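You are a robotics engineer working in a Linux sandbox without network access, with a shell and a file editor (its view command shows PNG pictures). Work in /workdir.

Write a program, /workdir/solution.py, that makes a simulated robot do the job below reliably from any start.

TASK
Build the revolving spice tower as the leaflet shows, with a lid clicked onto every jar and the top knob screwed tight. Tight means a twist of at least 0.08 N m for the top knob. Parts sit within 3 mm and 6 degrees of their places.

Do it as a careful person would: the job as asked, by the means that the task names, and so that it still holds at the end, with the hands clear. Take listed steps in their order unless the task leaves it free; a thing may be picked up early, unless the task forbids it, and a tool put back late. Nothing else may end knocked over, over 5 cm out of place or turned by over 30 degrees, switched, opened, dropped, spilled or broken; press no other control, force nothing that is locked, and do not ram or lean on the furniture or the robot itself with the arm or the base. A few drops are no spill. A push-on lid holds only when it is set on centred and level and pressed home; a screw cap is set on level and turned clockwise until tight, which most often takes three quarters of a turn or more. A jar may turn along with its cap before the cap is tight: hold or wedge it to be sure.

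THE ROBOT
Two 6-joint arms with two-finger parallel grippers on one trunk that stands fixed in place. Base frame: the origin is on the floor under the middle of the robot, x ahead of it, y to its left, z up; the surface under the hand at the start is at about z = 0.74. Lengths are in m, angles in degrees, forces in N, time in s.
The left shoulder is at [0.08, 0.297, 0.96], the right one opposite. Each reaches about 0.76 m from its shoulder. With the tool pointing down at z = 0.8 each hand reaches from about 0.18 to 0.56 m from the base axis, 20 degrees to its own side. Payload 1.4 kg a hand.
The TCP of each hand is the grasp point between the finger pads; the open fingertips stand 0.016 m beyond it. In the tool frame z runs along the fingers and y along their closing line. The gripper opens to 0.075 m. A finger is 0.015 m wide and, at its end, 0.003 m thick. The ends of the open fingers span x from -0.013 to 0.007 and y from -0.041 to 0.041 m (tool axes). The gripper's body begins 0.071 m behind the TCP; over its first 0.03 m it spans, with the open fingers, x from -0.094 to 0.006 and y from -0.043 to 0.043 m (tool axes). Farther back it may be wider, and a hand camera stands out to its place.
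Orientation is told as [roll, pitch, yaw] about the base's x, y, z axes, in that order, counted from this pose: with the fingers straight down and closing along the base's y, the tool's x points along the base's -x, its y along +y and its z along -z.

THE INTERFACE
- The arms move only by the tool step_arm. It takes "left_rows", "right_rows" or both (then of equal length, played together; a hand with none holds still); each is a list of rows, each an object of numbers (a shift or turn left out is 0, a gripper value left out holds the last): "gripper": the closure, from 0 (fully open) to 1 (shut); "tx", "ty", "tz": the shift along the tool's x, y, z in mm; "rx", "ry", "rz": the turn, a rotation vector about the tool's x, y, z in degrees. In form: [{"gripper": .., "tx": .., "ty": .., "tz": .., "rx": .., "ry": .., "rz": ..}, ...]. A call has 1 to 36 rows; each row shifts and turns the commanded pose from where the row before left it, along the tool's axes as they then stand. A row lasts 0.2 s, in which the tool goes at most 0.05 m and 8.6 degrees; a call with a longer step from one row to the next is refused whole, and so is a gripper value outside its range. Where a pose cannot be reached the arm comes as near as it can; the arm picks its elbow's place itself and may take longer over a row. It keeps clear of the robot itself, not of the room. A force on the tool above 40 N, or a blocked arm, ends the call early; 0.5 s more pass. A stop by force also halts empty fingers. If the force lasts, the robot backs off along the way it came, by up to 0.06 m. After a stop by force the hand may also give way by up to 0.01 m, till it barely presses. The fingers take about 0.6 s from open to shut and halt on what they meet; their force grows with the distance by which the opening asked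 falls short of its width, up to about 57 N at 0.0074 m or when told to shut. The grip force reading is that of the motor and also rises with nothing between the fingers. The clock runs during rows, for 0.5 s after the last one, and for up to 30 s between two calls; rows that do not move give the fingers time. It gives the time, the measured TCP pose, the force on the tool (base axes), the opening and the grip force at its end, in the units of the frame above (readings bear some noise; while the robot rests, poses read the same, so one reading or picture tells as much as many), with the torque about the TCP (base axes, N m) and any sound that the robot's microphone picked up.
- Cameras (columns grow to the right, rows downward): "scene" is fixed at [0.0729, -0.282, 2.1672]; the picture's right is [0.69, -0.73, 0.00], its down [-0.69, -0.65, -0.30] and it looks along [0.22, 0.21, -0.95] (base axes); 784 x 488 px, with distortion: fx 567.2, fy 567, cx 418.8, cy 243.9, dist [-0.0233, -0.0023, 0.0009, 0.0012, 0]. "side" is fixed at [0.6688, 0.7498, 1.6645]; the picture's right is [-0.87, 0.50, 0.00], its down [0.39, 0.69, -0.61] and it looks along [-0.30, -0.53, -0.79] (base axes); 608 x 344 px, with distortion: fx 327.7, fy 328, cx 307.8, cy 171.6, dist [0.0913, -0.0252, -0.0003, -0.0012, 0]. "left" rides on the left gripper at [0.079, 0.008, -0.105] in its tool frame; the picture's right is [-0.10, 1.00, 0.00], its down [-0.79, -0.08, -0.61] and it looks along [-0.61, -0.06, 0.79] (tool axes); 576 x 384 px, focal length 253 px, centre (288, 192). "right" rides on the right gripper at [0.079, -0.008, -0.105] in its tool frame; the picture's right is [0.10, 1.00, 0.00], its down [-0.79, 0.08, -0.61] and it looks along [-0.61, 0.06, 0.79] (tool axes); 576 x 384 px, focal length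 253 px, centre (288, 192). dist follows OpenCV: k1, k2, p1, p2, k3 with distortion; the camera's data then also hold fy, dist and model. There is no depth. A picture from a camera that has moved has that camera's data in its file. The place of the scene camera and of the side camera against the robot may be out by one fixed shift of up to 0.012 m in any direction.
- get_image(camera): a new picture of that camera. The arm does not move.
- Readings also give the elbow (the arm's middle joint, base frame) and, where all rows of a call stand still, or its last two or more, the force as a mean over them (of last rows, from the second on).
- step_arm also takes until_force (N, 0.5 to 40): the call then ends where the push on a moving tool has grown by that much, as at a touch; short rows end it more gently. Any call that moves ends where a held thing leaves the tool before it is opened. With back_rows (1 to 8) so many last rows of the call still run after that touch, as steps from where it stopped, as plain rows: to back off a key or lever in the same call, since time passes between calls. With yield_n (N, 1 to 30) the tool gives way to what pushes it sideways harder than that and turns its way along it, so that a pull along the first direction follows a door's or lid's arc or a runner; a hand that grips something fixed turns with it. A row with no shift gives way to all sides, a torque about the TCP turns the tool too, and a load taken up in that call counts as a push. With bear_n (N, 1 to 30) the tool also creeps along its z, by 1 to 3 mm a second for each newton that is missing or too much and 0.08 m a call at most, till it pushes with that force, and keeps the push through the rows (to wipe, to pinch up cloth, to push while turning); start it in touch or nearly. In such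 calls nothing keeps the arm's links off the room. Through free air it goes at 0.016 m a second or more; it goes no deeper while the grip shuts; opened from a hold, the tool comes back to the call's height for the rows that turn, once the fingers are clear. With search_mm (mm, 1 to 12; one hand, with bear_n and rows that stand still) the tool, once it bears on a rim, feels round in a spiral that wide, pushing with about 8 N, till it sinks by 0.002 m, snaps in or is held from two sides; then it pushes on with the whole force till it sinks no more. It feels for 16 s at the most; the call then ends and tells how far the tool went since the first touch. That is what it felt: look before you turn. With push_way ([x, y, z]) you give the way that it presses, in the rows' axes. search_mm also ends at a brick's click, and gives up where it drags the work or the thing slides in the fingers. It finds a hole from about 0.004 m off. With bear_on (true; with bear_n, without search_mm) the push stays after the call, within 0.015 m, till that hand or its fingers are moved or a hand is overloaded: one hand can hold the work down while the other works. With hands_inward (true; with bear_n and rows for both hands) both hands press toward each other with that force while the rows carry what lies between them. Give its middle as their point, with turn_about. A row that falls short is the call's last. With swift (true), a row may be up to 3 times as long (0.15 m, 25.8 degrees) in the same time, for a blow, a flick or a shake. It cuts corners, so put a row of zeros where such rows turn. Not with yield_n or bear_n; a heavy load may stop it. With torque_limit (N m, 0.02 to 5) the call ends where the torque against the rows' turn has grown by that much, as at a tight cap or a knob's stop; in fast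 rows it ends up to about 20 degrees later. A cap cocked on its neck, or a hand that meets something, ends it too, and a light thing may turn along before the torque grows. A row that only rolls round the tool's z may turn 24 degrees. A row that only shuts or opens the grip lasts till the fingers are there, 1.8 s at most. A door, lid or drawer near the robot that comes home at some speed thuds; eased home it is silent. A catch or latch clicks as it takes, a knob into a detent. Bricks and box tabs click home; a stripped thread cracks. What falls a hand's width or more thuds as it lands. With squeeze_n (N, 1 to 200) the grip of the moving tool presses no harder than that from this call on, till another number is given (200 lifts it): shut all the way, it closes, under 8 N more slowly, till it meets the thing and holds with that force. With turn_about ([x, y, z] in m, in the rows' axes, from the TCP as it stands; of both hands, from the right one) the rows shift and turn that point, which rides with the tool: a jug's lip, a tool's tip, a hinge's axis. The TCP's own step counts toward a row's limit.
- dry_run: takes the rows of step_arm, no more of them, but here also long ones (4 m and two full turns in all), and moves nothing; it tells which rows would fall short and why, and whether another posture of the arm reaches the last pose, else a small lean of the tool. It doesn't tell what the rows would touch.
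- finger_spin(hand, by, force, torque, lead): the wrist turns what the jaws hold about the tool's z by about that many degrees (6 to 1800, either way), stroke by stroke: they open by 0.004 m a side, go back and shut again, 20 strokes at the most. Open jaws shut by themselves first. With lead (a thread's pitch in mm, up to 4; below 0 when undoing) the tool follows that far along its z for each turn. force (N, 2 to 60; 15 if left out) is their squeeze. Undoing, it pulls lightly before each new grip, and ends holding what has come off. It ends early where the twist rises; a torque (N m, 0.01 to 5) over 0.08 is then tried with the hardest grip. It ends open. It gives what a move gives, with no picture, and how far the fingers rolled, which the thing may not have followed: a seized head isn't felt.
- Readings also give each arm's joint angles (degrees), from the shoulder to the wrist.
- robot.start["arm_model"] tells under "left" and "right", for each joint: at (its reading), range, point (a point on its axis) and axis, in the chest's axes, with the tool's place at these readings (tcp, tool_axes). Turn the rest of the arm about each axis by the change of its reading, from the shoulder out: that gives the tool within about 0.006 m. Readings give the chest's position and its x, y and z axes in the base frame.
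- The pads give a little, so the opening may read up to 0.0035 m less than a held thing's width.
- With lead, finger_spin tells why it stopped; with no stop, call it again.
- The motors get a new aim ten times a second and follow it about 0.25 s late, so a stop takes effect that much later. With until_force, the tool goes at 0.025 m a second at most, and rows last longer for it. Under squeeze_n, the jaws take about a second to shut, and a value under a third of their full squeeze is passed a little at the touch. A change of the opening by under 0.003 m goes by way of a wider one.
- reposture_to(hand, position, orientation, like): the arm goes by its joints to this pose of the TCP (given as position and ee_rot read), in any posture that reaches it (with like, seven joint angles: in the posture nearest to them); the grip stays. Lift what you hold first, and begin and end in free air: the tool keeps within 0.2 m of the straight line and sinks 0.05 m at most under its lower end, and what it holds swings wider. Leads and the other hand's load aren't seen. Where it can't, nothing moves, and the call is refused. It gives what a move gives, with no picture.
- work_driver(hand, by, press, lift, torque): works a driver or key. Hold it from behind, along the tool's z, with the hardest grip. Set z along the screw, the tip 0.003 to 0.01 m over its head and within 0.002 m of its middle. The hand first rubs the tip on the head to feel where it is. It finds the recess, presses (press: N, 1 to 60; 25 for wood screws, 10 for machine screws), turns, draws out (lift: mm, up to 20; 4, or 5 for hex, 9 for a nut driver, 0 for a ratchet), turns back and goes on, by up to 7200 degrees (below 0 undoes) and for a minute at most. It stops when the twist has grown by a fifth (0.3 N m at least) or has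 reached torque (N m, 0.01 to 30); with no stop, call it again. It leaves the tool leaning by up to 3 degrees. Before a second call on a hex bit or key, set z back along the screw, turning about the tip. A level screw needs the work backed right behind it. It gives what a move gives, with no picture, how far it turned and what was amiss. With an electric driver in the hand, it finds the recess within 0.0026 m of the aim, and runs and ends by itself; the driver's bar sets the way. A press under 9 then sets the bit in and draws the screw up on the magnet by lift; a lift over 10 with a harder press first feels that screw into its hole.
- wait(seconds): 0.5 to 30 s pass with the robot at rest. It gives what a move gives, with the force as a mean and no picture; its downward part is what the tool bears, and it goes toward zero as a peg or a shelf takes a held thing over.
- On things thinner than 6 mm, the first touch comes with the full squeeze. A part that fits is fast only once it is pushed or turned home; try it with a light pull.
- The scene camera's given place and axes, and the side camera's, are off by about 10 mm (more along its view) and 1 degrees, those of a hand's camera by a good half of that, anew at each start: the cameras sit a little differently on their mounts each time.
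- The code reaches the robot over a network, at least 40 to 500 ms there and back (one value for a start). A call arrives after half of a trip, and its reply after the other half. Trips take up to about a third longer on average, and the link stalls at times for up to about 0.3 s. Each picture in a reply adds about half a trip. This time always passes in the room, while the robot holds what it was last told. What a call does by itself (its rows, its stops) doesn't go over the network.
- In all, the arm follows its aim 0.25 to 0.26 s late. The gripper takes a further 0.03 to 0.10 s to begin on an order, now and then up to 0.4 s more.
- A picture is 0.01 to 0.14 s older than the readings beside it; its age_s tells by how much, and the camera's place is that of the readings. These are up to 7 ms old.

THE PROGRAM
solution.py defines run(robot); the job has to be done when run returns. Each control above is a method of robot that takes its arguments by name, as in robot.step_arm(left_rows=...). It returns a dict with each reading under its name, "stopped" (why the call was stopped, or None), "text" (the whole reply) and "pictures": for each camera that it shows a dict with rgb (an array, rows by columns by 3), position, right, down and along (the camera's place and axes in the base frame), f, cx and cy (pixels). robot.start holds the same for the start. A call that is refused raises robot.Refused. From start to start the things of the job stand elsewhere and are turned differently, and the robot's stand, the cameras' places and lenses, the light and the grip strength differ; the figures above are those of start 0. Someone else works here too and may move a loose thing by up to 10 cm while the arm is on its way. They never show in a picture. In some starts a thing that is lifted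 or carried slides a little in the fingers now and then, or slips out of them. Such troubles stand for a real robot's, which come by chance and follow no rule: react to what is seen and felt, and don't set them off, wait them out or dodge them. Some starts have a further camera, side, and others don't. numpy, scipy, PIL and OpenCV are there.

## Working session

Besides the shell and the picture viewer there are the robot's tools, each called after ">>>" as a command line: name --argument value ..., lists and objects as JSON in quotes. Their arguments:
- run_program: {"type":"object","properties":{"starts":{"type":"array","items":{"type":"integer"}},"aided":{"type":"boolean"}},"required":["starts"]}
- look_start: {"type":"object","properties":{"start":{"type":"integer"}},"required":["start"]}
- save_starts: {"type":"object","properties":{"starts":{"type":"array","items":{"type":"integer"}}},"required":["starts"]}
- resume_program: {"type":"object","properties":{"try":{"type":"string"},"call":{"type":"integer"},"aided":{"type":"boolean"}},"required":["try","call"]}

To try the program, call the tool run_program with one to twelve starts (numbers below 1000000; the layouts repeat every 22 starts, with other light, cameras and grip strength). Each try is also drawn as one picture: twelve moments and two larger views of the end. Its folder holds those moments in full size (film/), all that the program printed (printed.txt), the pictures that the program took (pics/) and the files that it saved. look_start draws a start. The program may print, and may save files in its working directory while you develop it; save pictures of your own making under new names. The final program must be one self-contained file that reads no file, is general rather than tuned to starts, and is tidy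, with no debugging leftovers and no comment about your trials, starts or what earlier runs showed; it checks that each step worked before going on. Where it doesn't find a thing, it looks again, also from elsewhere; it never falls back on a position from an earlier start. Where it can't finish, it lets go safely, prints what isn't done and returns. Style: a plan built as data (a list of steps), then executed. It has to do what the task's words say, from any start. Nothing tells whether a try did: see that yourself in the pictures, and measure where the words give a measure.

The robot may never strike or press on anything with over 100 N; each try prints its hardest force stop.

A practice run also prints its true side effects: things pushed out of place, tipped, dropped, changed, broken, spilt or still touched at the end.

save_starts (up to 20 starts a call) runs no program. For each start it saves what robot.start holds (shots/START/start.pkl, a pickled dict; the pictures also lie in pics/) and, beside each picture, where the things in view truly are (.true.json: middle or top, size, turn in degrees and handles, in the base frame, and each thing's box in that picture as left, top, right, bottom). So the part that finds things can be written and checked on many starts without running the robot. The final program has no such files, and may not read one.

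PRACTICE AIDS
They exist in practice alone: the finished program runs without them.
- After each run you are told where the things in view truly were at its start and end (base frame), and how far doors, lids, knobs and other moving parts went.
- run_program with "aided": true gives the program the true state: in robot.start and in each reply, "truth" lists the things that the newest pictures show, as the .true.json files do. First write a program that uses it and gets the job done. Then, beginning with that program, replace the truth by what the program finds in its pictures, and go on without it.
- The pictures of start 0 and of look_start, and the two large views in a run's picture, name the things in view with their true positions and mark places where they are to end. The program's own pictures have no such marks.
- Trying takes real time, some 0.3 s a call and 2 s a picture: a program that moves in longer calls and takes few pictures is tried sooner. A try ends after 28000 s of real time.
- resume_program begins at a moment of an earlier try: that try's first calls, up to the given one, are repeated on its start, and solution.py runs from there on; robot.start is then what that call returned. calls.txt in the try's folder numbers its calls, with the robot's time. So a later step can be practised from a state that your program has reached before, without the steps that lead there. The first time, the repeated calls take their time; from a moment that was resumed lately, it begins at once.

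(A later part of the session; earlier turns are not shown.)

```bash
cd /workdir; cat dev/dbg.py dev/exp4.py; cat src/calibration.py
```

```text
import pickle, os, time, traceback
from PIL import Image
np.set_printoptions(precision=2, suppress=True, linewidth=200)
_B = []
def DEBUG(*a):
    with open('log.txt', 'a') as f: print('%.0f' % _B[0].link.reply['t'] if _B else '', *[round(float(x),3) if isinstance(x,(float,np.floating)) else x for x in a], file=f)
def SAVE(bench, name, **more):
    st = dict(arms={h: dict(values=a.calibration.values, mount=a.calibration.mount, gains=a.gains, aim=a.aim, way=a.way, bias=a.bias, hold=a.hold, held=bench.parts.index(a.held) if a.held else None) for h, a in bench.arms.items()},
              parts=[(p.shape.name, {k:v for k,v in p.__dict__.items() if k!='shape' and not isinstance(v,Part)}) for p in bench.parts], mat=bench.site.mat.T, site={k: v for k, v in bench.site.__dict__.items() if k != 'mat'},
              out=bench.out.hand if bench.out else None, overhead=bench.overhead.T, t=bench.link.reply['t'], **more)
    pickle.dump(st, open(name + '.pkl', 'wb')); DEBUG('saved', name, 'call', bench.link.robot.n)
def LOAD(bench, st):
    bench.site = Site.__new__(Site); bench.site.__dict__.update(st['site']); bench.site.mat = Mat(st['mat'])
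    bench.parts = []
    for n, d in st['parts']:
        p = Part([s for s in SHAPES if s.name == n][0], None); p.__dict__.update(d); bench.parts.append(p)
    for h, d in st['arms'].items():
        a = bench.arms[h]; a.calibration.values, a.calibration.mount = d['values'], d['mount']
        a.gains, a.aim, a.way, a.bias, a.hold = d['gains'], d['aim'], d['way'], d['bias'], d['hold']; a.held = None if d['held'] is None else bench.parts[d['held']]
    bench.out = bench.arms.get(st['out']); bench.overhead = View.__new__(View); bench.overhead.T = st['overhead']
class Counter:
    def __init__(self, robot): self.r = robot; self.n = 0; self.start = robot.start; self.Refused = robot.Refused; self.truth=None
    def __getattr__(self, k):
        def f(**kw):
            self.n += 1; r = getattr(self.r, k)(**kw); self.truth = r.get('truth', self.truth)
            extra = {k: v for k, v in r.items() if k not in self.known and not k.startswith(('left', 'right', 'chest'))}
            if extra: DEBUG('EXTRA', extra)
            if k!='get_image' and not r['text'].startswith('t:'): DEBUG('TEXT', r['text'].split('\nt:')[0][:200])
            return r
        return f
    known = {'stopped', 'text', 't', 'truth', 'pictures'}
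def TRUTH(bench, *names, near=None):
    bench.link.picture('scene')
    for t in bench.link.robot.truth or []:
        if any(n in t['name'] for n in names) and (near is None or np.linalg.norm(np.array(t['centre'][:2]) - near[:2]) < .1): DEBUG('  truth', t['name'], t['centre'], t['yaw'], t['tilt'], t['foot_top_z'])
def SNAP(view, parts, name):
    o = cv2.resize(view.image.clip(0, 255).astype(np.uint8), None, fx=2, fy=2, interpolation=cv2.INTER_CUBIC)
    for p in parts:
        for w in view.project(apply(p.T, outline(p.shape, p.T, view, 4)[0])):
            w = np.clip(w * 2 + .5, -9999, 9999); cv2.circle(o, (int(w[0] * 16), int(w[1] * 16)), 12, (0, 255, 0), -1, cv2.LINE_AA, 4)
    Image.fromarray(o).save('s%04.0f_%s.jpg' % (_B[0].link.reply['t'], name.replace(' ', '_')), quality=88)
def choose(b,part,goal,lift,spins=None):
    best=None
    for arm in b.arms.values():
        for g in grasps(part.shape):
            if best and g.cost>best[0]: continue
            up=part.axis*(part.shape.height-GRIPS[part.shape][0][1]*MM+.025)
            r=find_reach(arm,b.space(),part.T,g,up,(.018,.01))
            if not r: continue
            s=find_reach(arm,b.space(part),goal,g,UP*lift,(.01,),spins)
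            if s and (not best or g.cost+r.cost+s.cost<best[0]): best=(g.cost+r.cost+s.cost,r,s)
    return best
def pick(b,part,r):
    arm=r.arm;arm.fingers(r.gap);b.go(arm,arm.joints(r.above))
    v=b.look(arm);T0=part.T;sc=fit_pose(part,[v],b.parts,(.003,.003,.0005,FIRM,FIRM,.02 if len(part.shape.pockets) else FIRM));DEBUG('hover',part.shape.name,sc,(part.T-T0)[:3,3]*1e3)
    T=shifted(r.T,(part.T-T0)[:3,3]);near=shifted(T,(r.above-r.T)[:3,3]*.15)
    arm.glide(near);arm.settle(T,.0008)
    before=arm.T;arm.fingers(0);DEBUG('gap',arm.gap*1e3,b.link.reply[arm.hand+'_finger_force'],difference(arm.T,before)*1e3)
    arm.held=part;arm.hold=inverse(before)@part.T;arm.hold[1,3]=(inverse(T)@part.T)[1,3]
    arm.glide(r.above);inhand(b,arm,'lift')
def inhand(b,arm,name):
    part=arm.held;v=b.look(arm);part.T=T0=arm.T@arm.hold
    sc=fit_pose(part,[v],b.parts,(.003,.001,.003,.02,.15,.02),(10,6,4,3,2.5),arm.T@pose(None,PAD));d=difference(part.T,T0);R=rot_z(math.atan2(-arm.T[0,1],arm.T[1,1]))
    DEBUG('inhand',name,sc,d[:3]@R*1e3,np.degrees(d[3:]@R));SNAP(v,[part],name);arm.hold=inverse(arm.T)@part.T
def level(arm,s,goal):
    # tool pose putting held part upright at goal, with the planned heading
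    P=upright(s.T@arm.hold);P[:3,3]=goal[:3,3];return P@inverse(arm.hold)
def where(arm,goal):
    P=arm.T@arm.hold;R=rot_z(math.atan2(-arm.T[0,1],arm.T[1,1]));return (P[:3,3]-goal[:3,3])@R*1e3
def insert(b,s,goal,entry,lift):
    arm=s.arm;part=arm.held;T=level(arm,s,goal);b.go(arm,arm.joints(shifted(T,UP*lift)));inhand(b,arm,'above');T=level(arm,s,goal)
    arm.glide(shifted(T,UP*(entry+.008)));arm.settle(shifted(T,UP*(entry+.004)),.0005,arm.hold[:3,3])
    for z in [entry-.004,entry-.01]+([entry-.016,entry-.03,.08,.02,.005] if entry>.05 else [])+[-.002]:
        arm.glide(shifted(T,UP*z),.003 if z>entry-.02 else .008,free=False);w=where(arm,goal);DEBUG('down',z*1e3,w)
        if w[2]-z*1e3>7: break
    inhand(b,arm,'down');return T
def release(b,s):
    arm=s.arm;arm.aim,a=arm.aim,arm.q+arm.bias;arm.play([a]);arm.fingers(s.gap);arm.held=None;arm.glide(s.above,.015)
def run(robot):
    b=Bench(Counter(robot));_B.append(b)
    try:
        print(os.path.exists('/workdir/NOTES.md'),os.getcwd())
        b.survey();SAVE(b,'survey')
        of=lambda sh:[p for p in b.parts if p.shape is sh]
        foot,car=of(FOOT)[0],of(LARGE_CAROUSEL)[0];goal=shifted(foot.T,UP*.010)
        c,r,s=choose(b,car,goal,.19,np.radians(np.arange(0,360,7.5)));DEBUG('plan',r.arm.hand,math.degrees(r.grasp.lean),c)
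        pick(b,car,r);SAVE(b,'held');insert(b,s,goal,.168,.19);release(b,s);TRUTH(b,'foot','large car');arm=s.arm
        b.go(arm,viewpoint(arm,b.space(),foot.place));v=b.look(arm);car.T=upright(car.T);DEBUG(fit_pose(car,[v],b.parts,(.003,.003,.003,FIRM,FIRM,.1)),(car.place-foot.place)*1e3);SNAP(v,[car,foot],'car');SAVE(b,'car')
        opts=[(o,j,g) for j in of(LARGE_JAR)[:2] for k in car.shape.pockets if (o:=choose(b,j,g:=car.T@pose(None,(k[0],k[1],.004)),.08))]
        (c,r,s),jar,goal=min(opts,key=lambda o:o[0][0]);DEBUG('plan',r.arm.hand,math.degrees(r.grasp.lean),c,len(opts))
        pick(b,jar,r);insert(b,s,goal,.011,.08);release(b,s);TRUTH(b,'large',near=foot.place);jar.T=goal;SAVE(b,'jar')
        goal=shifted(jar.T,UP*.0445)
        (c,r,s),lid=min([(o,j) for j in of(LARGE_LID) if (o:=choose(b,j,goal,.04))],key=lambda o:o[0][0]);DEBUG('plan',r.arm.hand,math.degrees(r.grasp.lean),c)
        pick(b,lid,r);insert(b,s,goal,.0105,.04);SAVE(b,'lid',goal=goal);arm=s.arm;q=arm.q;p=lid.place
        for F in (2,4,7,10,14,18):
            arm.play(list(np.linspace(arm.aim,q+arm.bias+arm.pushing(q,p,-UP*F),4)[1:]));DEBUG('press',F,where(arm,goal),b.link.reply[arm.hand+'_force'])
            if np.linalg.norm(where(arm,goal))>12: break
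        arm.play(list(np.linspace(arm.aim,arm.q+arm.bias,4)[1:]));inhand(b,arm,'pressed');release(b,s);TRUTH(b,'large',near=foot.place)
    except Exception: DEBUG(traceback.format_exc())

# ---------------------------------------------------------------- where a hand truly is

STIFFNESS = np.array([80.0, 80, 80, 10, 10, 10])
LINK_MASS = np.array([1.2, 0.85, 0.45, 1.0]) * np.array(
    [[1, 1, 1, 1], [1, 1, 1, 1], [0, 1, 1, 1], [0, 0, 1, 1], [0, 0, 0, 1], [0, 0, 0, 1]])
FULL_GAP = 0.075

# Edges of the open left gripper that its camera sees: both ends, in mm along the tool's axes.
FINGER_EDGES = MM * np.array([
    (5.7, -39.6, 15.9, 5.5, -38.5, 15.9), (5.6, -44.5, -7.9, 5.7, -40.6, 13.6),
    (5.6, -62.4, -52.0, 5.8, -47.2, -16.3), (5.6, -62.8, -59.2, 5.5, -62.9, -55.1),
    (-41.0, -62.1, -61.3, 3.2, -62.2, -61.3), (-8.9, -37.3, 12.4, -43.4, -39.4, -24.8),
    (2.5, -38.0, 17.1, -4.7, -37.6, 16.0), (5.5, 38.5, 16.0, 5.8, 39.6, 15.9),
    (5.6, 40.7, 13.4, 5.6, 44.4, -6.9), (5.7, 46.5, -14.6, 5.6, 59.8, -46.0),
    (4.2, 62.0, -50.9, 3.8, 62.3, -65.4), (-0.6, 63.0, -68.1, -38.5, 63.1, -68.0),
    (-42.8, 39.3, -24.5, -8.4, 37.3, 12.7), (-3.6, 37.6, 16.3, 2.7, 37.9, 17.0),
    (6.2, 7.5, -63.1, 6.2, 20.7, -63.1), (1.7, 2.2, -68.0, 1.9, 2.0, -64.1),
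    (-1.5, -20.4, -69.5, -1.4, -4.1, -69.6)]).reshape(-1, 2, 3)
FINGER_CORNERS = MM * np.array([(6, 0, 17), (6, 4, 17), (-8, 0, 14), (-8, 4, 14), (6, 26, -52),
                                (6, 26, -70), (6, 0, -70), (-90, 0, -70), (-90, 26, -70)])
PALM_CORNERS = MM * np.array([(7, 63, -62), (7, -63, -62), (7, 63, -130), (7, -63, -130)])


def gravity(hand, q):
    """The torque of the arm's own weight on each joint."""
    tool, points, axes = chain(hand, q)
    centres = np.vstack([(points[1:4] + points[2:5]) / 2, points[4] + tool[:3, :3] @ (0.015, 0, 0.05)])
    levers = LINK_MASS @ centres - LINK_MASS.sum(1)[:, None] * points
    return 9.81 * (levers[:, 0] * axes[:, 1] - levers[:, 1] * axes[:, 0])


class Calibration:
    """How an arm differs from its readings: joint zeros, sag, play, the shoulder's seat, the tool's length."""

    USUAL = np.r_[np.radians([0, 0, 0, 0, 0, 0, 0, .05, .015, .19, .81, .38, .15, .04, .02, .09, .08, .13]),
                  0, 0, 0, 0, 0, 0, .0006, 0, -.0012]
    SPREAD = np.r_[np.radians([1, 1, 1, 2.5, 1.5, 2, .01, .02, .02, .1, .2, .3, .05, .03, .03, .05, .05, .08]),
                   .008, .008, .008, .01, .012, .0001, .0005, .0005, .001]

    def __init__(self, hand, mount):
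        self.hand, self.mount = hand, mount
        self.values = self.USUAL.copy()

    def seat(self, values):
        turn = rot(values[21:24])
        return pose(turn, values[18:21] + shoulder(self.hand) - turn @ shoulder(self.hand))

    def bend(self, q, drive, values):
        torque = gravity(self.hand, q) - drive
        return values[:6] + values[6:12] * torque + values[12:18] * np.tanh(torque / 0.3)

    def tool(self, q, drive=0.0, values=None):
        """The true tool pose at the motor angles q, where the motors pull with drive beyond the arm's weight."""
        values = self.values if values is None else values
        bent = q + self.bend(q, drive, values)
        return self.seat(values) @ chain(self.hand, bent)[0] @ pose(None, values[24:])

    def joints(self, T, margin=0.0):
        """The motor angles that put the true tool at T, or None."""
        bent = solve_joints(self.hand, inverse(self.seat(self.values)) @ T @ pose(None, -self.values[24:]), -0.1)
        if bent is None:
            return None
        q = bent - self.bend(bent - self.values[:6], 0.0, self.values)
        inside = (np.minimum(q, bent) > JOINT_LOW + margin) & (np.maximum(q, bent) < JOINT_HIGH - margin)
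        return q if inside.all() else None

    def fit_mount(self, views):
        """Places the camera on the hand by the outline of the open fingers."""
        view = copy.copy(views[0])
        view.image = 100 * np.log(np.mean([v.image for v in views], 0) + 15)
        view.T = self.mount
        ends = FINGER_EDGES * (1, SIDE[self.hand], 1)
        counts = np.clip(np.linalg.norm(view.project(ends[:, 1]) - view.project(ends[:, 0]), axis=1) / 5, 2, 10)
        points = np.vstack([np.linspace(a, b, int(n)) for (a, b), n in zip(ends, counts)])
        tangents = np.repeat(unit(ends[:, 1] - ends[:, 0]) * SIDE[self.hand], counts.astype(int), 0)
        normals = view.normals(points, tangents)[1]
        grey, shift = view.image @ GREY, np.zeros(3)
        for step, count, width in ((0.002, 10, 5), (0.0007, 4, 2.5)):
            shifts = shift + grid(*[np.arange(-count, count + 1) * step] * 3)
            uv = view.project(points - shifts[:, None])
            rise = sample(grey, uv + width * normals) - sample(grey, uv - width * normals)
            shift = shifts[rise.clip(-30, 40).mean(1).argmax()]
        view.T = shifted(self.mount, shift)
        view.image = np.mean([v.image for v in views], 0)
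        prior = 1 / np.array([0.006] * 3 + [0.008] * 3) ** 2
        for reach in (7, 7, 5, 5, 4, 3, 3, 3):
            uv, normals = view.normals(points, tangents)
            offset, contrast = find_edges(view, uv, normals, np.full(len(uv), RIM), -GREY, reach)
            weight = view.shows(uv) * (contrast > 8) / (1 + (4 * offset / reach) ** 2) / 0.3 ** 2
            slope = view.slopes(points, normals)
            J = -np.c_[slope, np.cross(points - view.eye, slope)]
            view.T = nudged(view.T, np.linalg.solve(J.T * weight @ J + np.diag(prior),
                                                    J.T * weight @ offset - prior * difference(view.T, self.mount)))
        self.mount = view.T

    def cover_hand(self, view, gap):
        tool = view.T @ inverse(self.mount)
        for side in (-1, 1):
            view.cover(apply(tool, (FINGER_CORNERS + (0, gap / 2, 0)) * (1, side, 1)))
        view.cover(apply(tool, PALM_CORNERS))
```

>>> run_program --starts '[31,22,23,24,26,32]' --aided true

```text
start 31: the program ran to its end; ended at 229 s after 122 calls; force stops 0; side effects: sp large jar2 on the floor; picture: runs/007_start31/film.png
truly, at the start (base frame, m): spice tower foot middle [0.54, 0.04, 0.838], turned -90.0 degrees; large carousel middle [0.578, 0.225, 0.764], turned -90.0 degrees; large spice jar middle [0.434, 0.488, 0.767], turned -168.0 degrees; large spice jar middle [0.331, 0.202, 0.767], turned 156.0 degrees; large spice jar middle [0.549, 0.37, 0.776], turned 151.0 degrees; large spice jar middle [0.378, 0.377, 0.776], turned -42.0 degrees; small carousel middle [0.578, -0.145, 0.78], turned -90.0 degrees; small spice jar middle [0.339, -0.037, 0.763], turned -13.0 degrees; small spice jar middle [0.342, -0.105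, 0.763], turned 77.0 degrees; small spice jar middle [0.471, -0.167, 0.772], turned -103.0 degrees; small spice jar middle [0.369, -0.39, 0.763], turned -140.0 degrees; spacer tube middle [0.344, 0.255, 0.767], turned -95.0 degrees; large spice jar lid middle [0.354, 0.474, 0.746], turned 19.0 degrees; large spice jar lid middle [0.438, 0.199, 0.755], turned -26.0 degrees; large spice jar lid middle [0.735, 0.384, 0.746], turned -118.0 degrees; large spice jar lid middle [0.51, 0.519, 0.746], turned -34.0 degrees
truly, at the end (base frame, m): spice tower foot middle [0.54, 0.04, 0.838], turned -90.0 degrees; large carousel middle [0.54, 0.04, 0.782], turned -104.0 degrees; large spice jar middle [0.434, 0.488, 0.767], turned -168.0 degrees; large spice jar middle [0.331, 0.202, 0.767], turned 156.0 degrees; large spice jar middle [0.243, 0.102, 0.022], turned -148.0 degrees; large spice jar middle [0.378, 0.377, 0.776], turned -42.0 degrees; small carousel middle [0.578, -0.145, 0.78], turned -90.0 degrees; small spice jar middle [0.339, -0.037, 0.763], turned -13.0 degrees; small spice jar middle [0.342, -0.105, 0.763], turned 77.0 degrees; small spice jar middle [0.471, -0.167, 0.772], turned -103.0 degrees; small spice jar middle [0.369, -0.39, 0.763], turned -140.0 degrees; spacer tube middle [0.344, 0.255, 0.767], turned -95.0 degrees; large spice jar lid middle [0.354, 0.474, 0.746], turned 19.0 degrees; large spice jar lid middle [0.461, 0.135, 0.755], turned 122.0 degrees; large spice jar lid middle [0.735, 0.384, 0.746], turned -118.0 degrees; large spice jar lid middle [0.51, 0.519, 0.746], turned -34.0 degrees
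True /workdir/runs/007_start31

start 22: the program ran to its end; ended at 271 s after 127 calls; force stops 0; side effects: none; picture: runs/007_start22/film.png
truly, at the start (base frame, m): spice tower foot middle [0.49, 0.09, 0.838], turned -90.0 degrees; large carousel middle [0.521, 0.269, 0.764], turned -2.0 degrees; large spice jar middle [0.281, 0.16, 0.767], turned -78.0 degrees; large spice jar middle [0.367, 0.369, 0.776], turned -16.0 degrees; large spice jar middle [0.276, 0.244, 0.767], turned -97.0 degrees; large spice jar middle [0.555, 0.519, 0.767], turned 14.0 degrees; small carousel middle [0.528, -0.095, 0.78], turned -90.0 degrees; small spice jar middle [0.5, -0.197, 0.772], turned 18.0 degrees; small spice jar middle [0.418, -0.106, 0.772], turned 117.0 degrees; small spice jar middle [0.334, -0.088, 0.772], turned 115.0 degrees; small spice jar middle [0.712, -0.176, 0.763], turned 163.0 degrees; spacer tube middle [0.279, 0.082, 0.75], turned 89.0 degrees; large spice jar lid middle [0.366, 0.567, 0.746], turned -6.0 degrees; large spice jar lid middle [0.714, 0.42, 0.746], turned 68.0 degrees; large spice jar lid middle [0.28, 0.431, 0.746], turned -116.0 degrees; large spice jar lid middle [0.482, 0.387, 0.755], turned 102.0 degrees
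truly, at the end (base frame, m): spice tower foot middle [0.49, 0.09, 0.838], turned -90.0 degrees; large carousel middle [0.491, 0.09, 0.782], turned 13.0 degrees; large spice jar middle [0.281, 0.16, 0.767], turned -78.0 degrees; large spice jar middle [0.452, 0.115, 0.798], turned -47.0 degrees; large spice jar middle [0.276, 0.244, 0.767], turned -97.0 degrees; large spice jar middle [0.555, 0.519, 0.767], turned 14.0 degrees; small carousel middle [0.528, -0.095, 0.78], turned -90.0 degrees; small spice jar middle [0.5, -0.197, 0.772], turned 18.0 degrees; small spice jar middle [0.418, -0.106, 0.772], turned 117.0 degrees; small spice jar middle [0.334, -0.088, 0.772], turned 115.0 degrees; small spice jar middle [0.712, -0.176, 0.763], turned 163.0 degrees; spacer tube middle [0.279, 0.082, 0.75], turned 89.0 degrees; large spice jar lid middle [0.46, 0.164, 0.771], turned -16.0 degrees; large spice jar lid middle [0.714, 0.42, 0.746], turned 68.0 degrees; large spice jar lid middle [0.28, 0.431, 0.746], turned -116.0 degrees; large spice jar lid middle [0.482, 0.387, 0.755], turned 102.0 degrees
True /workdir/runs/007_start22

start 23: the program ran to its end; ended at 227 s after 128 calls; force stops 0; side effects: none; picture: runs/007_start23/film.png
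truly, at the start (base frame, m): spice tower foot middle [0.49, 0.09, 0.838], turned -90.0 degrees; large carousel middle [0.523, 0.302, 0.764], turned 84.0 degrees; large spice jar middle [0.258, 0.217, 0.761], turned 96.0 degrees; large spice jar middle [0.327, 0.073, 0.776], turned 114.0 degrees; large spice jar middle [0.283, 0.491, 0.767], turned 131.0 degrees; large spice jar middle [0.287, 0.367, 0.767], turned -94.0 degrees; small carousel middle [0.528, -0.095, 0.78], turned -90.0 degrees; small spice jar middle [0.521, -0.199, 0.772], turned 57.0 degrees; small spice jar middle [0.309, -0.333, 0.763], turned 14.0 degrees; small spice jar middle [0.259, -0.145, 0.758], turned 88.0 degrees; small spice jar middle [0.292, -0.022, 0.763], turned -62.0 degrees; spacer tube middle [0.278, -0.21, 0.767], turned -85.0 degrees; large spice jar lid middle [0.458, 0.538, 0.746], turned 98.0 degrees; large spice jar lid middle [0.627, 0.466, 0.751], turned 59.0 degrees; large spice jar lid middle [0.71, 0.363, 0.746], turned 159.0 degrees; large spice jar lid middle [0.361, 0.526, 0.746], turned -67.0 degrees
truly, at the end (base frame, m): spice tower foot middle [0.49, 0.089, 0.838], turned -89.0 degrees; large carousel middle [0.49, 0.089, 0.782], turned 5.0 degrees; large spice jar middle [0.258, 0.217, 0.761], turned 96.0 degrees; large spice jar middle [0.327, 0.073, 0.776], turned 114.0 degrees; large spice jar middle [0.465, 0.13, 0.803], turned 78.0 degrees; large spice jar middle [0.287, 0.367, 0.767], turned -94.0 degrees; small carousel middle [0.528, -0.095, 0.78], turned -90.0 degrees; small spice jar middle [0.521, -0.199, 0.772], turned 57.0 degrees; small spice jar middle [0.309, -0.333, 0.763], turned 14.0 degrees; small spice jar middle [0.259, -0.145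, 0.758], turned 88.0 degrees; small spice jar middle [0.292, -0.022, 0.763], turned -62.0 degrees; spacer tube middle [0.278, -0.21, 0.767], turned -85.0 degrees; large spice jar lid middle [0.458, 0.538, 0.746], turned 98.0 degrees; large spice jar lid middle [0.627, 0.466, 0.751], turned 59.0 degrees; large spice jar lid middle [0.71, 0.363, 0.746], turned 159.0 degrees; large spice jar lid middle [0.383, 0.07, 0.755], turned 36.0 degrees
True /workdir/runs/007_start23

start 24: the program ran to its end; ended at 226 s after 131 calls; force stops 0; side effects: none; picture: runs/007_start24/film.png
truly, at the start (base frame, m): spice tower foot middle [0.569, 0.034, 0.838], turned -109.0 degrees; large carousel middle [0.578, 0.225, 0.764], turned -90.0 degrees; large spice jar middle [0.333, 0.079, 0.767], turned 122.0 degrees; large spice jar middle [0.424, 0.156, 0.776], turned 93.0 degrees; large spice jar middle [0.643, 0.47, 0.767], turned 83.0 degrees; large spice jar middle [0.794, 0.344, 0.767], turned 65.0 degrees; small carousel middle [0.556, -0.149, 0.78], turned 10.0 degrees; small spice jar middle [0.341, -0.386, 0.763], turned -82.0 degrees; small spice jar middle [0.549, -0.431, 0.763], turned -148.0 degrees; small spice jar middle [0.431, -0.425, 0.763], turned -92.0 degrees; small spice jar middle [0.734, -0.318, 0.763], turned -10.0 degrees; spacer tube middle [0.318, -0.118, 0.767], turned 178.0 degrees; large spice jar lid middle [0.413, 0.437, 0.752], turned 90.0 degrees; large spice jar lid middle [0.421, 0.226, 0.755], turned -176.0 degrees; large spice jar lid middle [0.331, 0.418, 0.746], turned 155.0 degrees; large spice jar lid middle [0.438, 0.348, 0.755], turned 18.0 degrees
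truly, at the end (base frame, m): spice tower foot middle [0.569, 0.033, 0.838], turned -109.0 degrees; large carousel middle [0.569, 0.033, 0.782], turned -107.0 degrees; large spice jar middle [0.333, 0.079, 0.767], turned 122.0 degrees; large spice jar middle [0.424, 0.156, 0.776], turned 93.0 degrees; large spice jar middle [0.548, 0.073, 0.798], turned 36.0 degrees; large spice jar middle [0.794, 0.344, 0.767], turned 65.0 degrees; small carousel middle [0.556, -0.149, 0.78], turned 10.0 degrees; small spice jar middle [0.341, -0.386, 0.763], turned -82.0 degrees; small spice jar middle [0.549, -0.431, 0.763], turned -148.0 degrees; small spice jar middle [0.431, -0.425, 0.763], turned -92.0 degrees; small spice jar middle [0.734, -0.318, 0.763], turned -10.0 degrees; spacer tube middle [0.318, -0.118, 0.767], turned 178.0 degrees; large spice jar lid middle [0.413, 0.437, 0.752], turned 91.0 degrees; large spice jar lid middle [0.421, 0.226, 0.755], turned -176.0 degrees; large spice jar lid middle [0.331, 0.418, 0.746], turned 155.0 degrees; large spice jar lid middle [0.557, 0.074, 0.828], turned -15.0 degrees
True /workdir/runs/007_start24

start 26: the program ran to its end; ended at 0 s after 1 calls; force stops 0; side effects: none; picture: runs/007_start26/film.png
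truly, at the start (base frame, m): spice tower foot middle [0.56, -0.026, 0.838], turned 158.0 degrees; large carousel middle [0.578, 0.175, 0.764], turned -90.0 degrees; large spice jar middle [0.335, 0.022, 0.767], turned 37.0 degrees; large spice jar middle [0.323, 0.114, 0.767], turned 1.0 degrees; large spice jar middle [0.317, 0.23, 0.767], turned 40.0 degrees; large spice jar middle [0.419, 0.429, 0.767], turned -158.0 degrees; small carousel middle [0.578, -0.195, 0.78], turned -90.0 degrees; small spice jar middle [0.339, -0.156, 0.767], turned 109.0 degrees; small spice jar middle [0.328, -0.227, 0.763], turned 31.0 degrees; small spice jar middle [0.405, -0.488, 0.763], turned 38.0 degrees; small spice jar middle [0.546, -0.472, 0.763], turned -106.0 degrees; spacer tube middle [0.471, -0.21, 0.776], turned -1.0 degrees; large spice jar lid middle [0.435, 0.122, 0.755], turned 0.0 degrees; large spice jar lid middle [0.57, 0.424, 0.746], turned 2.0 degrees; large spice jar lid middle [0.432, 0.229, 0.755], turned -100.0 degrees; large spice jar lid middle [0.401, 0.31, 0.755], turned 157.0 degrees
truly, at the end (base frame, m): spice tower foot middle [0.56, -0.026, 0.838], turned 158.0 degrees; large carousel middle [0.578, 0.175, 0.764], turned -90.0 degrees; large spice jar middle [0.335, 0.022, 0.767], turned 37.0 degrees; large spice jar middle [0.323, 0.114, 0.767], turned 1.0 degrees; large spice jar middle [0.317, 0.23, 0.767], turned 40.0 degrees; large spice jar middle [0.419, 0.429, 0.767], turned -158.0 degrees; small carousel middle [0.578, -0.195, 0.78], turned -90.0 degrees; small spice jar middle [0.339, -0.156, 0.767], turned 109.0 degrees; small spice jar middle [0.328, -0.227, 0.763], turned 31.0 degrees; small spice jar middle [0.405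, -0.488, 0.763], turned 38.0 degrees; small spice jar middle [0.546, -0.472, 0.763], turned -106.0 degrees; spacer tube middle [0.471, -0.21, 0.776], turned -1.0 degrees; large spice jar lid middle [0.435, 0.122, 0.755], turned 0.0 degrees; large spice jar lid middle [0.57, 0.424, 0.746], turned 2.0 degrees; large spice jar lid middle [0.432, 0.229, 0.755], turned -100.0 degrees; large spice jar lid middle [0.401, 0.31, 0.755], turned 157.0 degrees
True /workdir/runs/007_start26

start 32: the program ran to its end; ended at 165 s after 86 calls; force stops 0; side effects: sp large jar0 is still touched; picture: runs/007_start32/film.png
truly, at the start (base frame, m): spice tower foot middle [0.44, 0.14, 0.838], turned -90.0 degrees; large carousel middle [0.478, 0.325, 0.764], turned -90.0 degrees; large spice jar middle [0.305, 0.255, 0.776], turned -90.0 degrees; large spice jar middle [0.268, 0.328, 0.776], turned 163.0 degrees; large spice jar middle [0.297, 0.433, 0.776], turned 60.0 degrees; large spice jar middle [0.577, 0.448, 0.772], turned -167.0 degrees; small carousel middle [0.452, -0.07, 0.78], turned -140.0 degrees; small spice jar middle [0.235, 0.223, 0.763], turned 111.0 degrees; small spice jar middle [0.641, -0.258, 0.763], turned -90.0 degrees; small spice jar middle [0.316, -0.178, 0.772], turned -160.0 degrees; small spice jar middle [0.628, -0.087, 0.763], turned 164.0 degrees; spacer tube middle [0.326, 0.334, 0.776], turned -159.0 degrees; large spice jar lid middle [0.311, 0.171, 0.755], turned 83.0 degrees; large spice jar lid middle [0.277, 0.59, 0.746], turned 76.0 degrees; large spice jar lid middle [0.319, 0.509, 0.755], turned 81.0 degrees; large spice jar lid middle [0.481, 0.555, 0.746], turned -105.0 degrees
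truly, at the end (base frame, m): spice tower foot middle [0.44, 0.14, 0.838], turned -90.0 degrees; large carousel middle [0.44, 0.14, 0.782], turned -156.0 degrees; large spice jar middle [0.303, 0.255, 0.834], turned -90.0 degrees; large spice jar middle [0.268, 0.328, 0.776], turned 163.0 degrees; large spice jar middle [0.297, 0.433, 0.776], turned 60.0 degrees; large spice jar middle [0.577, 0.448, 0.772], turned -167.0 degrees; small carousel middle [0.452, -0.07, 0.78], turned -140.0 degrees; small spice jar middle [0.235, 0.223, 0.763], turned 111.0 degrees; small spice jar middle [0.641, -0.258, 0.763], turned -90.0 degrees; small spice jar middle [0.316, -0.178, 0.772], turned -160.0 degrees; small spice jar middle [0.628, -0.087, 0.763], turned 164.0 degrees; spacer tube middle [0.326, 0.334, 0.776], turned -159.0 degrees; large spice jar lid middle [0.311, 0.171, 0.755], turned 83.0 degrees; large spice jar lid middle [0.277, 0.59, 0.746], turned 76.0 degrees; large spice jar lid middle [0.319, 0.509, 0.755], turned 81.0 degrees; large spice jar lid middle [0.481, 0.555, 0.746], turned -105.0 degrees
True /workdir/runs/007_start32
```

```bash
cd /workdir; cat src/vision.py src/finder.py
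```

```text
# ---------------------------------------------------------------- pictures

GLINT, CREASE, RIM, PALE_RIM = range(4)
WOOD = np.array([170, 130, 82], np.float32)
EITHER_WAY = np.array([[0.33, 1.0], [0.34, 0.0], [0.33, -1.0]], np.float32)


def sample(image, uv):
    """Bilinear samples of an image at an array of pixel places."""
    count = np.size(uv) // 2
    places = np.zeros(((count // 256 + 1) * 256, 2), np.float32)
    places[:count] = np.reshape(uv, (-1, 2))
    out = cv2.remap(image, places.clip(-1e4, 1e4).reshape(-1, 256, 2), None, cv2.INTER_LINEAR,
                    borderMode=cv2.BORDER_REPLICATE)
    return out.reshape((-1,) + image.shape[2:])[:count].reshape(np.shape(uv)[:-1] + image.shape[2:])


def ramp(value, low, high):
    return np.clip((value - low) / (high - low), 0, 1)


def wood_gains(images):
    """The gains that give the table's wood its usual colour in a camera's images."""
    pixels = np.vstack([image[::4, ::4].reshape(-1, 3) for image in images])
    red, green, blue = pixels.T
    wood = (red > 1.5 * blue) & (green > 1.15 * blue) & (red > green) & (red > 60)
    return WOOD / np.median(pixels[wood], 0) if wood.sum() > 200 else np.ones(3, np.float32)


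def warmth(image):
    return (image[..., 0] - image[..., 2]) / (image[..., 0] + image[..., 2] + 8)


def colour_share(image, colour):
    """From 0 to 1, how surely each pixel is red, brown or yellow; glare changes little in it."""
    red, green, blue = np.moveaxis(image, -1, 0)
    if colour == "yellow":
        return ramp(green - 1.3 * blue, 34, 52) * (red > green)
    redness = red - 1.8 * green + 0.8 * blue
    vivid = np.maximum(ramp(redness, 52, 78), ramp(redness / (green + 15), 0.9, 1.3))
    return vivid if colour == "red" else ramp(redness / np.minimum(green + 20, 100), 0.08, 0.16) * (1 - vivid)


class View:
    """A picture with the best known pose T of its camera."""

    def __init__(self, camera, picture, gains=1):
        self.camera = camera
        self.image = cv2.GaussianBlur(np.asarray(picture["rgb"], np.float32), (0, 0), 0.6) * gains
        axes = np.array([picture["right"], picture["down"], picture["along"]], float).T
        self.T = self.given = pose(rot(rotvec(axes)), picture["position"])
        self.f = np.array([picture["f"], picture.get("fy", picture["f"])], float)
        self.centre = np.array([picture["cx"], picture["cy"]]) - 0.5
        self.dist = np.asarray(picture["dist"], float) if picture.get("dist") is not None else None
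        self.free = np.zeros(self.image.shape[:2], np.float32)
        self.free[3:-3, 3:-3] = 1
        self.patches = None

    @property
    def eye(self):
        return self.T[:3, 3]

    def distort(self, xy):
        if self.dist is None:
            return xy
        k1, k2, p1, p2, k3 = self.dist
        x, y = xy[..., 0], xy[..., 1]
        r2 = np.minimum(x * x + y * y, 2.0)
        scale = 1 + r2 * (k1 + r2 * (k2 + r2 * k3))
        return np.stack([x * scale + 2 * p1 * x * y + p2 * (r2 + 2 * x * x),
                         y * scale + 2 * p2 * x * y + p1 * (r2 + 2 * y * y)], -1)

    def project(self, points):
        p = (np.asarray(points) - self.eye) @ self.T[:3, :3]
        return self.distort(p[..., :2] / np.maximum(p[..., 2:], 1e-3)) * self.f + self.centre

    def rays(self, uv):
        seen = (np.asarray(uv, float) - self.centre) / self.f
        xy = seen
        for _ in range(5):
            xy = xy + seen - self.distort(xy)
        return unit(np.concatenate([xy, np.ones_like(xy[..., :1])], -1) @ self.T[:3, :3].T)

    def on_plane(self, uv, z):
        ray = self.rays(uv)
        return self.eye + ray * (z - self.eye[2]) / np.minimum(ray[..., 2:], -1e-3)

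    def shows(self, uv):
        return sample(self.free, uv) > 0.99

    def cover(self, corners):
        """Marks what lies behind the hull of these points as not shown."""
        hull = cv2.convexHull(self.project(corners).clip(-1e4, 1e4).round().astype(np.int32))
        cv2.fillConvexPoly(self.free, hull, 0)
        cv2.polylines(self.free, [hull], True, 0, 5)

    def normals(self, points, tangents):
        """Pixel places of edge points, and the normals to the left of their tangents."""
        uv = self.project(points)
        along = unit(self.project(points + 1e-5 * tangents) - uv)
        return uv, np.stack([along[..., 1], -along[..., 0]], -1)

    def slopes(self, points, normals):
        """How many pixels an edge moves along its normal for a metre along each base axis."""
        uv = self.project(points)
        return np.stack([((self.project(points + 1e-6 * e) - uv) * normals).sum(-1) for e in np.eye(3)], -1) * 1e6


def hidden(shape, T, points, eye, pad=-0.0003):
    """Which of the points the part hides from the eye."""
    back = inverse(T)
    p = apply(back, points)[:, None, :]
    d = apply(back, eye) - p
    x, y, outer, inner, bottom, top = shape.tubes.T
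    rise = np.where(np.abs(d[..., 2]) < 1e-9, 1e-9, d[..., 2])
    ta, tb = (bottom - pad - p[..., 2]) / rise, (top + pad - p[..., 2]) / rise
    t0, t1 = np.maximum(np.minimum(ta, tb), 0), np.minimum(np.maximum(ta, tb), 1)
    px, py, dx, dy = p[..., 0] - x, p[..., 1] - y, d[..., 0], d[..., 1]
    nearest = np.clip(-(px * dx + py * dy) / (dx * dx + dy * dy + 1e-12), t0, t1)
    r0, r1, least = (np.hypot(px + t * dx, py + t * dy) for t in (t0, t1, nearest))
    return ((t0 < t1) & (least < outer + pad) & (np.maximum(r0, r1) > inner - pad)).any(1)


def outline(shape, T, view, spacing=3.0):
    """The part's visible edges: points and tangents in its own frame, and the kind of each.

    On the silhouette (RIM, or PALE_RIM where the part has no telling colour) View.normals point outward.
    """
    eye = apply(inverse(T), view.eye)
    step = spacing * np.linalg.norm(eye - UP * shape.height / 2) / view.f[0]
    points, tangents, tags = [], [], []

    def circle(x, y, radius, z, tag):
        a = np.linspace(0, 2 * np.pi, int(np.clip(2 * np.pi * radius / step, 12, 120)), endpoint=False)
        points.append(np.stack([x + radius * np.cos(a), y + radius * np.sin(a), z + 0 * a], 1))
        tangents.append(np.stack([-np.sin(a), np.cos(a), 0 * a], 1))
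        tags.append(np.full(len(a), tag))

    glinting = len(shape.glints) > 0 and T[2, 2] > 0.8
    for k, (x, y, outer, inner, bottom, top) in enumerate(shape.tubes):
        for j, (radius, z) in enumerate(((outer, top), (outer, bottom), (inner, top), (inner, bottom))):
            if radius > 0 and not (glinting and z > 0.01):
                circle(x, y, radius, z, 10 * k + j)
        away = math.hypot(eye[0] - x, eye[1] - y)
        if away > outer:
            count = int((top - bottom) * away / math.hypot(away, eye[2] - top) / step)
            z = bottom + (top - bottom) * (np.arange(count) + 0.5) / max(count, 1)
            for side in (-1, 1):
                a = math.atan2(eye[1] - y, eye[0] - x) + side * math.acos(outer / away)
                points.append(np.stack([x + outer * math.cos(a) + 0 * z, y + outer * math.sin(a) + 0 * z, z], 1))
                tangents.append(np.tile(UP, (count, 1)))
                tags.append(np.full(count, 10 * k + 4))
    for k, (radius, z) in enumerate(shape.glints if glinting else ()):
        circle(0, 0, radius, z, -1 - k)
    points, tangents, tags = np.vstack(points), np.vstack(tangents), np.concatenate(tags)
    keep = ~hidden(shape, np.eye(4), points + np.outer(tags < 0, UP * MM), eye)
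    points, tangents, tags = points[keep], tangents[keep], tags[keep]
    aside = unit(np.cross(tangents, points - eye)) * step / spacing
    left, right = (hidden(shape, np.eye(4), eye + 3 * (points + s * aside - eye), eye, 0) for s in (1, -1))
    tangents[left & ~right] *= -1
    kinds = np.select([tags < 0, left == right, points[:, 2] < shape.painted], [GLINT, CREASE, RIM], PALE_RIM)
    keep = (kinds != CREASE) | (len(shape.glints) == 0)
    outline.tags = tags[keep]
    return points[keep], tangents[keep], kinds[keep]


def edge_contrast(view, uv, normals, kinds, tint):
    """How plainly the picture shows each edge at these pixel places, in grey levels."""
    contrast = np.zeros(uv.shape[:-1], np.float32)
    glint = kinds == GLINT
    at, across = uv[..., ~glint, :], normals[~glint]
    drop = sample(view.image, at - across) - sample(view.image, at + across)
    either = drop @ EITHER_WAY
    contrast[..., ~glint] = np.where(kinds[~glint] == RIM, drop @ tint, np.hypot(either[..., 0], either[..., 1]))
    if glint.any():
        at, across = uv[..., glint, :], 2.2 * normals[glint]
        inner, middle, outer = (sample(view.image, at + k * across) @ tint for k in (-1, 0, 1))
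        contrast[..., glint] = 1.5 * (middle - (inner + outer) / 2 - 0.3 * np.abs(inner - outer))
    return contrast


def find_edges(view, uv, normals, kinds, tint, reach):
    """The offset along each normal to the likeliest edge, and that edge's contrast."""
    offsets = np.arange(-reach, reach + 0.01, 0.5)
    contrast = edge_contrast(view, uv + offsets[:, None, None] * normals, normals, kinds, tint).T
    middle = contrast[:, 1:-1]
    peaks = (middle >= contrast[:, :-2]) & (middle > contrast[:, 2:])
    liking = np.sqrt(np.maximum(middle, 0)) * peaks * np.exp(-(offsets[1:-1] / reach) ** 2)
    rows, best = np.arange(len(uv)), liking.argmax(1) + 1
    a, b, c = (contrast[rows, best + k] for k in (-1, 0, 1))
    offset = offsets[best] + 0.25 * np.clip((a - c) / np.minimum(a - 2 * b + c, -1e-6), -1, 1)
    return offset, np.where(liking.max(1) > 0, b, 0)

# ---------------------------------------------------------------- finding the parts

LEAFLET_HALF, LEAFLET_PROFILE = 0.22, ((-0.005, 0), (0.13, 0.28), (0.22, 0))

class Site:
    """The table, the mat on it and the leaflet that stands behind the mat."""

    def __init__(self, overhead, mat):
        self.mat = mat
        self.middle = mat.T[:3, 3]
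        self.xs = self.middle[0] + np.arange(-0.3, 0.37, 0.004)
        self.ys = self.middle[1] + np.arange(-0.63, 0.63, 0.004)
        self.floor = grid(self.xs, self.ys, [TABLE_Z]).reshape(len(self.xs), len(self.ys), 3)
        uv = overhead.project(self.floor)
        colours, shown = sample(overhead.image, uv), overhead.shows(uv)
        wood = self.opened((warmth(colours) > 0.25) & shown, 3)
        self.front = self.near_edge(wood)
        bare = ~wood & shown
        self.leaflet = self.tent(bare & (self.floor[..., 0] > self.middle[0]) & (mat.depth(self.floor) < -0.01)
                                 & (np.abs(self.floor[..., 1] - self.middle[1]) < 0.4))
        self.floor[..., 2] = self.ground(self.floor)

    @staticmethod
    def opened(mask, size):
        return cv2.morphologyEx(mask.astype(np.uint8), cv2.MORPH_OPEN, np.ones((size, size))) > 0

    def near_edge(self, mask):
        """The two ends of the straight side that a patch on the table turns to the robot."""
        points = np.array([(self.xs[column.argmax()], y) for column, y in zip(mask.T, self.ys) if column.any()])
        lines = zip(points[::3], points[len(points) // 3::3])
        x, y = points[max((np.abs((points - a) @ (unit(b - a)[::-1] * (1, -1))) < 0.006 for a, b in lines), key=sum)].T
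        return np.stack([np.polyval(np.polyfit(y, x, 1), y[[0, -1]]), y[[0, -1]]], 1)

    def tent(self, pale):
        """The leaflet's frame: x runs backward from the middle of its lower edge."""
        patches = cv2.findContours(np.uint8(self.opened(pale, 3)), cv2.RETR_EXTERNAL, cv2.CHAIN_APPROX_SIMPLE)[0]
        if not patches or cv2.contourArea(paper := max(patches, key=cv2.contourArea)) < 500:
            return pose(None, (*self.middle[:2] + (0.19, 0), TABLE_Z))
        a, b = self.near_edge(cv2.fillConvexPoly(np.zeros(pale.shape, np.uint8), cv2.convexHull(paper), 1))
        return pose(rot_z(math.atan2(a[0] - b[0], b[1] - a[1])), (*(a + b) / 2, TABLE_Z))

    def cover_leaflet(self, view):
        corners = apply(self.leaflet, [(x, y * LEAFLET_HALF, z) for x, z in LEAFLET_PROFILE for y in np.linspace(-1, 1, 9)])
        ahead = (corners - view.eye) @ view.T[:3, 2] > 0.02
        if ahead.sum() > 2:
            view.cover(corners[ahead])

    def ground(self, points):
        return np.where(self.mat.depth(points) > 0, MAT_Z, TABLE_Z)

    def behind_front(self, points):
        (x0, y0), (x1, y1) = self.front
        return points[..., 0] - x0 - (points[..., 1] - y0) * (x1 - x0) / (y1 - y0)

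    def inside_table(self, points):
        return np.min([self.behind_front(points), points[..., 1] - self.ys[0], self.ys[-1] - points[..., 1]], 0)

    def postures(self, shape, middle):
        """Groups of poses in which a part may rest about here: standing, astride the mat's edge, on its side."""
        depth = self.mat.depth(middle)
        spins = [rot_z(a) for a in np.radians(np.arange(0, 90, 6) if len(shape.pockets) else [0])]
        levels = [MAT_Z] * int(depth > -0.025) + [TABLE_Z] * int(depth < 0.025 - shape.base)
        standing = [pose(spin, (*middle[:2], z)) for z in levels for spin in spins]
        if -shape.base - 0.03 < depth < 0.015:
            for span in (1.05, 1.35, 1.8):
                tilt = math.asin(min((MAT_Z - TABLE_Z) / (span * shape.base), 0.5))
                R = rot(np.cross(UP, self.mat.outward(middle)) * tilt)
                place = (*middle[:2] - R[:2, 2] * shape.height / 2, TABLE_Z + shape.base * math.sin(tilt))
                standing += [pose(R @ spin, place) for spin in spins]
        yield standing
        if shape.radius < shape.height < 0.1:
            turns = [rot_z(a) @ rot_y(math.pi / 2) for a in np.radians(np.arange(0, 360, 15))]
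            yield [pose(R, (*middle[:2], z + shape.radius) - R[:, 2] * shape.height / 2) for z in levels for R in turns]

    def slack(self, part):
        """Stands a part exactly upright where it must be, and tells how its pose is still free."""
        spin = 1 if len(part.shape.pockets) else FIRM
        depth = self.mat.depth(part.place)
        if part.axis[2] > math.cos(0.003 / part.shape.base) and not -part.shape.base + 0.004 < depth < -0.002:
            part.T = pose(upright(part.T)[:3, :3], (*part.middle[:2], MAT_Z if depth > -0.003 else TABLE_Z))
            return 1, 1, FIRM, FIRM, FIRM, spin
        return 1, 1, 0.002, 0.1, 0.1, 0.1

    def share(self, view, colour):
        """For each pixel: how surely it shows a part of this colour, and whether that can be told there."""
        if colour not in ("glass", "cream"):
            return colour_share(view.image, colour), view.free
        rows, columns = view.free.shape
        coarse = view.on_plane(grid(np.arange(0.5, rows, 2), np.arange(0.5, columns, 2))[:, ::-1], MAT_Z - 0.004)
        on_mat, on_table = (cv2.resize(d.reshape(rows // 2, -1).astype(np.float32), (columns, rows))
                            for d in (self.mat.depth(coarse), self.inside_table(coarse)))
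        mat, wood = (on_mat > 0.006) & (view.free > 0), (on_mat < -0.008) & (on_table > 0.004) & (view.free > 0)
        soft = cv2.GaussianBlur(view.image, (0, 0), 1.2)
        share = ramp(warmth(soft), 0.29, 0.22)
        if mat.sum() > 100:
            usual = np.median(soft[mat], 0)
            paler = np.maximum(ramp(warmth(soft) - warmth(usual), 0.015, 0.04), ramp(soft[..., 0] / usual[0], 1.3, 1.6))
            share = np.where(mat, paler, share)
        return share, (mat | wood).astype(np.float32)


def upright(T):
    """T turned the shortest way, about its origin, till its z axis points up."""
    lean = np.cross(T[:3, 2], UP)
    return nudged(T, np.r_[0, 0, 0, unit(lean) * math.atan2(np.linalg.norm(lean), T[2, 2])])


def match(part, views, others, shifts=np.zeros((1, 3))):
    """From 0 to 1, how plainly the views show the part when it is moved by each of the shifts.

    Where a view has a map of patches, the part must also fill its patch and end where that ends.
    """
    edged, edges, filled, fills = np.zeros(len(shifts)), 1.0, 0, 0
    for view in views:
        points, _, normals, kinds, tint = open_edges(view, part, others)
        if len(points) < 8:
            continue
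        weight, some = math.sqrt(len(points)), slice(None, None, len(points) // 90 + 1)
        points, normals, kinds = points[some], np.float32(normals[some]), kinds[some]
        uv = view.project(apply(part.T, points))
        if len(shifts) > 1:
            moved = np.stack([view.project(apply(part.T, points) + MM * e) - uv for e in np.eye(3)])
            uv = uv + np.tensordot(shifts / MM, moved, 1)
        uv = np.float32(uv).reshape(len(shifts), -1, 2)
        contrast = edge_contrast(view, uv, normals, kinds, tint)
        plain = (kinds == CREASE) | (kinds == PALE_RIM)
        along = normals[plain, ::-1] * np.float32([1, -1])
        contrast[:, plain] -= edge_contrast(view, uv[:, plain], along, kinds[plain], tint)
        light = sample(view.image, uv[len(uv) // 2]).mean()
        edged += np.tanh(contrast / (1 + 0.07 * light)).mean(1) * weight
        edges += weight
        rim = (kinds >= RIM) & (points[:, 2] < 0.1)
        if view.patches is not None and rim.any():
            inner, outer = (sample(view.patches, uv[:, rim] + k * normals[rim]) for k in (-2, 3))
            filled += (inner - outer).mean(1) * weight
            fills += (np.abs(inner) + np.abs(outer)).mean(1) * weight
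    return edged / edges if np.ndim(fills) == 0 else (edged / edges + filled / (fills + 8)) / 2


def slide_to_match(part, views, others, shifts):
    scores = match(part, views, others, shifts)
    part.T = shifted(part.T, shifts[scores.argmax()])
    return scores.max()


def level_shifts(span, step):
    line = np.arange(-span, span + step / 2, step)
    return grid(line, line, [0])


def fit_pose(part, views, others, slack, reaches=(4, 3, 2.5), frame=None):
    """Nudges a part onto its edges in the views, and tells how plainly it then shows.

    slack is how far it may shift along, and turn about, the axes of the frame (the base's if left out).
    """
    start, loose = part.T, np.diag(np.asarray(slack, float))
    if frame is not None:
        R = frame[:3, :3]
        loose = np.block([[R, np.cross(R.T, part.place - frame[:3, 3]).T], [0 * R, R]]) @ loose
    firmness = np.linalg.inv(loose).T @ np.linalg.inv(loose)
    for reach in reaches:
        H, g = firmness, firmness @ difference(part.T, start)
        for view in views:
            if seen := sight(view, part, others, reach):
                miss, _, J = seen.misses()
                weight = 1 / (1 + (4 * miss / reach) ** 2) / seen.noise ** 2
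                H, g = H + J.T * weight @ J, g + J.T * weight @ miss
        part.T = nudged(part.T, -np.linalg.solve(H, g))
    return match(part, views, others)[0]


def best_views(views, place, count=5):
    showing = [view for view in views if view.shows(view.project(place[None]))[0]]
    return sorted(showing, key=lambda v: (v.camera != "scene") * np.linalg.norm(v.eye - place) / v.f[0])[:count]


def recognise(site, shapes, place, views, others):
    """Parts of these shapes in their best poses about here, each with how plainly it shows."""
    views, results = best_views(views, place), []
    for groups in zip(*(site.postures(shape, place) for shape in shapes)):
        for shape, poses in zip(shapes, groups):
            guesses = [Part(shape, T) for T in poses]
            scores = [slide_to_match(part, views, others, level_shifts(0.02, 0.0025)) for part in guesses]
            for k in np.argsort(scores)[-3:]:
                fit_pose(guesses[k], views, others, site.slack(guesses[k]))
                results.append((fit_pose(guesses[k], views, others, site.slack(guesses[k])), guesses[k]))
        if results and max(score for score, _ in results) > CERTAIN:
            break
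    return results


def hull_points(part):
    a = np.linspace(0, 2 * np.pi, 16, endpoint=False)
    return [apply(part.T, np.vstack([np.stack([x + outer * np.cos(a), y + outer * np.sin(a), z + 0 * a], 1)
                                     for z in (bottom, top)])) for x, y, outer, _, bottom, top in part.shape.tubes]


def with_patches(site, view, colour, known):
    """The view with a map: 1 on this colour where no known part explains it, -1 off it, 0 where unsure."""
    masked, view = copy.copy(view), copy.copy(view)
    masked.free = view.free.copy()
    for corners in (c for part in known if part.in_sight(view) for c in hull_points(part)):
        masked.cover(corners)
    share, sure = site.share(masked, colour)
    view.patches = np.float32((2 * share - 1) * sure)
    return view


def likely_places(site, shape, views):
    """Where the views agree on a patch of about the shape's size, best first."""
    total, weight = 0, 0.3
    spots = site.floor + UP * min(shape.height / 2, 0.02) * (shape.radius < 0.05)
    for view in views:
        patch = sample(view.patches, view.project(spots)) * unit(view.eye - spots)[..., 2] ** 4
        total, weight = total + np.maximum(patch, 0), weight + np.abs(patch)
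    disc = cv2.getStructuringElement(cv2.MORPH_ELLIPSE, (2 * int(shape.radius / 0.004) + 1,) * 2)
    heat = cv2.filter2D(total / weight * (site.inside_table(spots) > -0.01), -1, disc / disc.sum())
    heat = cv2.GaussianBlur(heat, (0, 0), 1)
    peaks = (heat == cv2.dilate(heat, disc, iterations=2)) & (heat > (0.15 if shape.radius < 0.05 else 0.4))
    return list(spots[peaks][np.argsort(-heat[peaks])])


def overlap(a, b):
    return np.linalg.norm((a.middle - b.middle)[:2]) < (a.shape.radius + b.shape.radius) * 0.8


def find_parts(site, views, wanted, known=()):
    """Looks for one part of each shape in wanted, among the things that are not yet known."""
    found, wanted = [], list(wanted)
    for group in SEARCH_ORDER:
        shapes = [shape for shape in group if shape in wanted]
        if not shapes:
            continue
        others = [*known, *found]
        marked = [with_patches(site, view, shapes[0].colour, others) for view in views]
        places = likely_places(site, shapes[0], marked)[:sum(wanted.count(s) for s in shapes) + 3]
        results = [result for place in places for result in recognise(site, shapes, place, marked, others)]
        for score, part in sorted(results, key=lambda result: -result[0]):
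            if score > PLAIN and part.shape in wanted and not any(overlap(part, p) for p in [*known, *found]):
                part.score = score
                wanted.remove(part.shape)
                found.append(part)
        find_parts.results += results
    return found


PLAIN, CERTAIN = 0.45, 0.72
SEARCH_ORDER = [(LARGE_LID,), (SMALL_LID,), (FOOT, LARGE_CAROUSEL), (SMALL_CAROUSEL,), (KNOB,),
                (SMALL_JAR, LARGE_JAR, SPACER)]
find_parts.results = []
```

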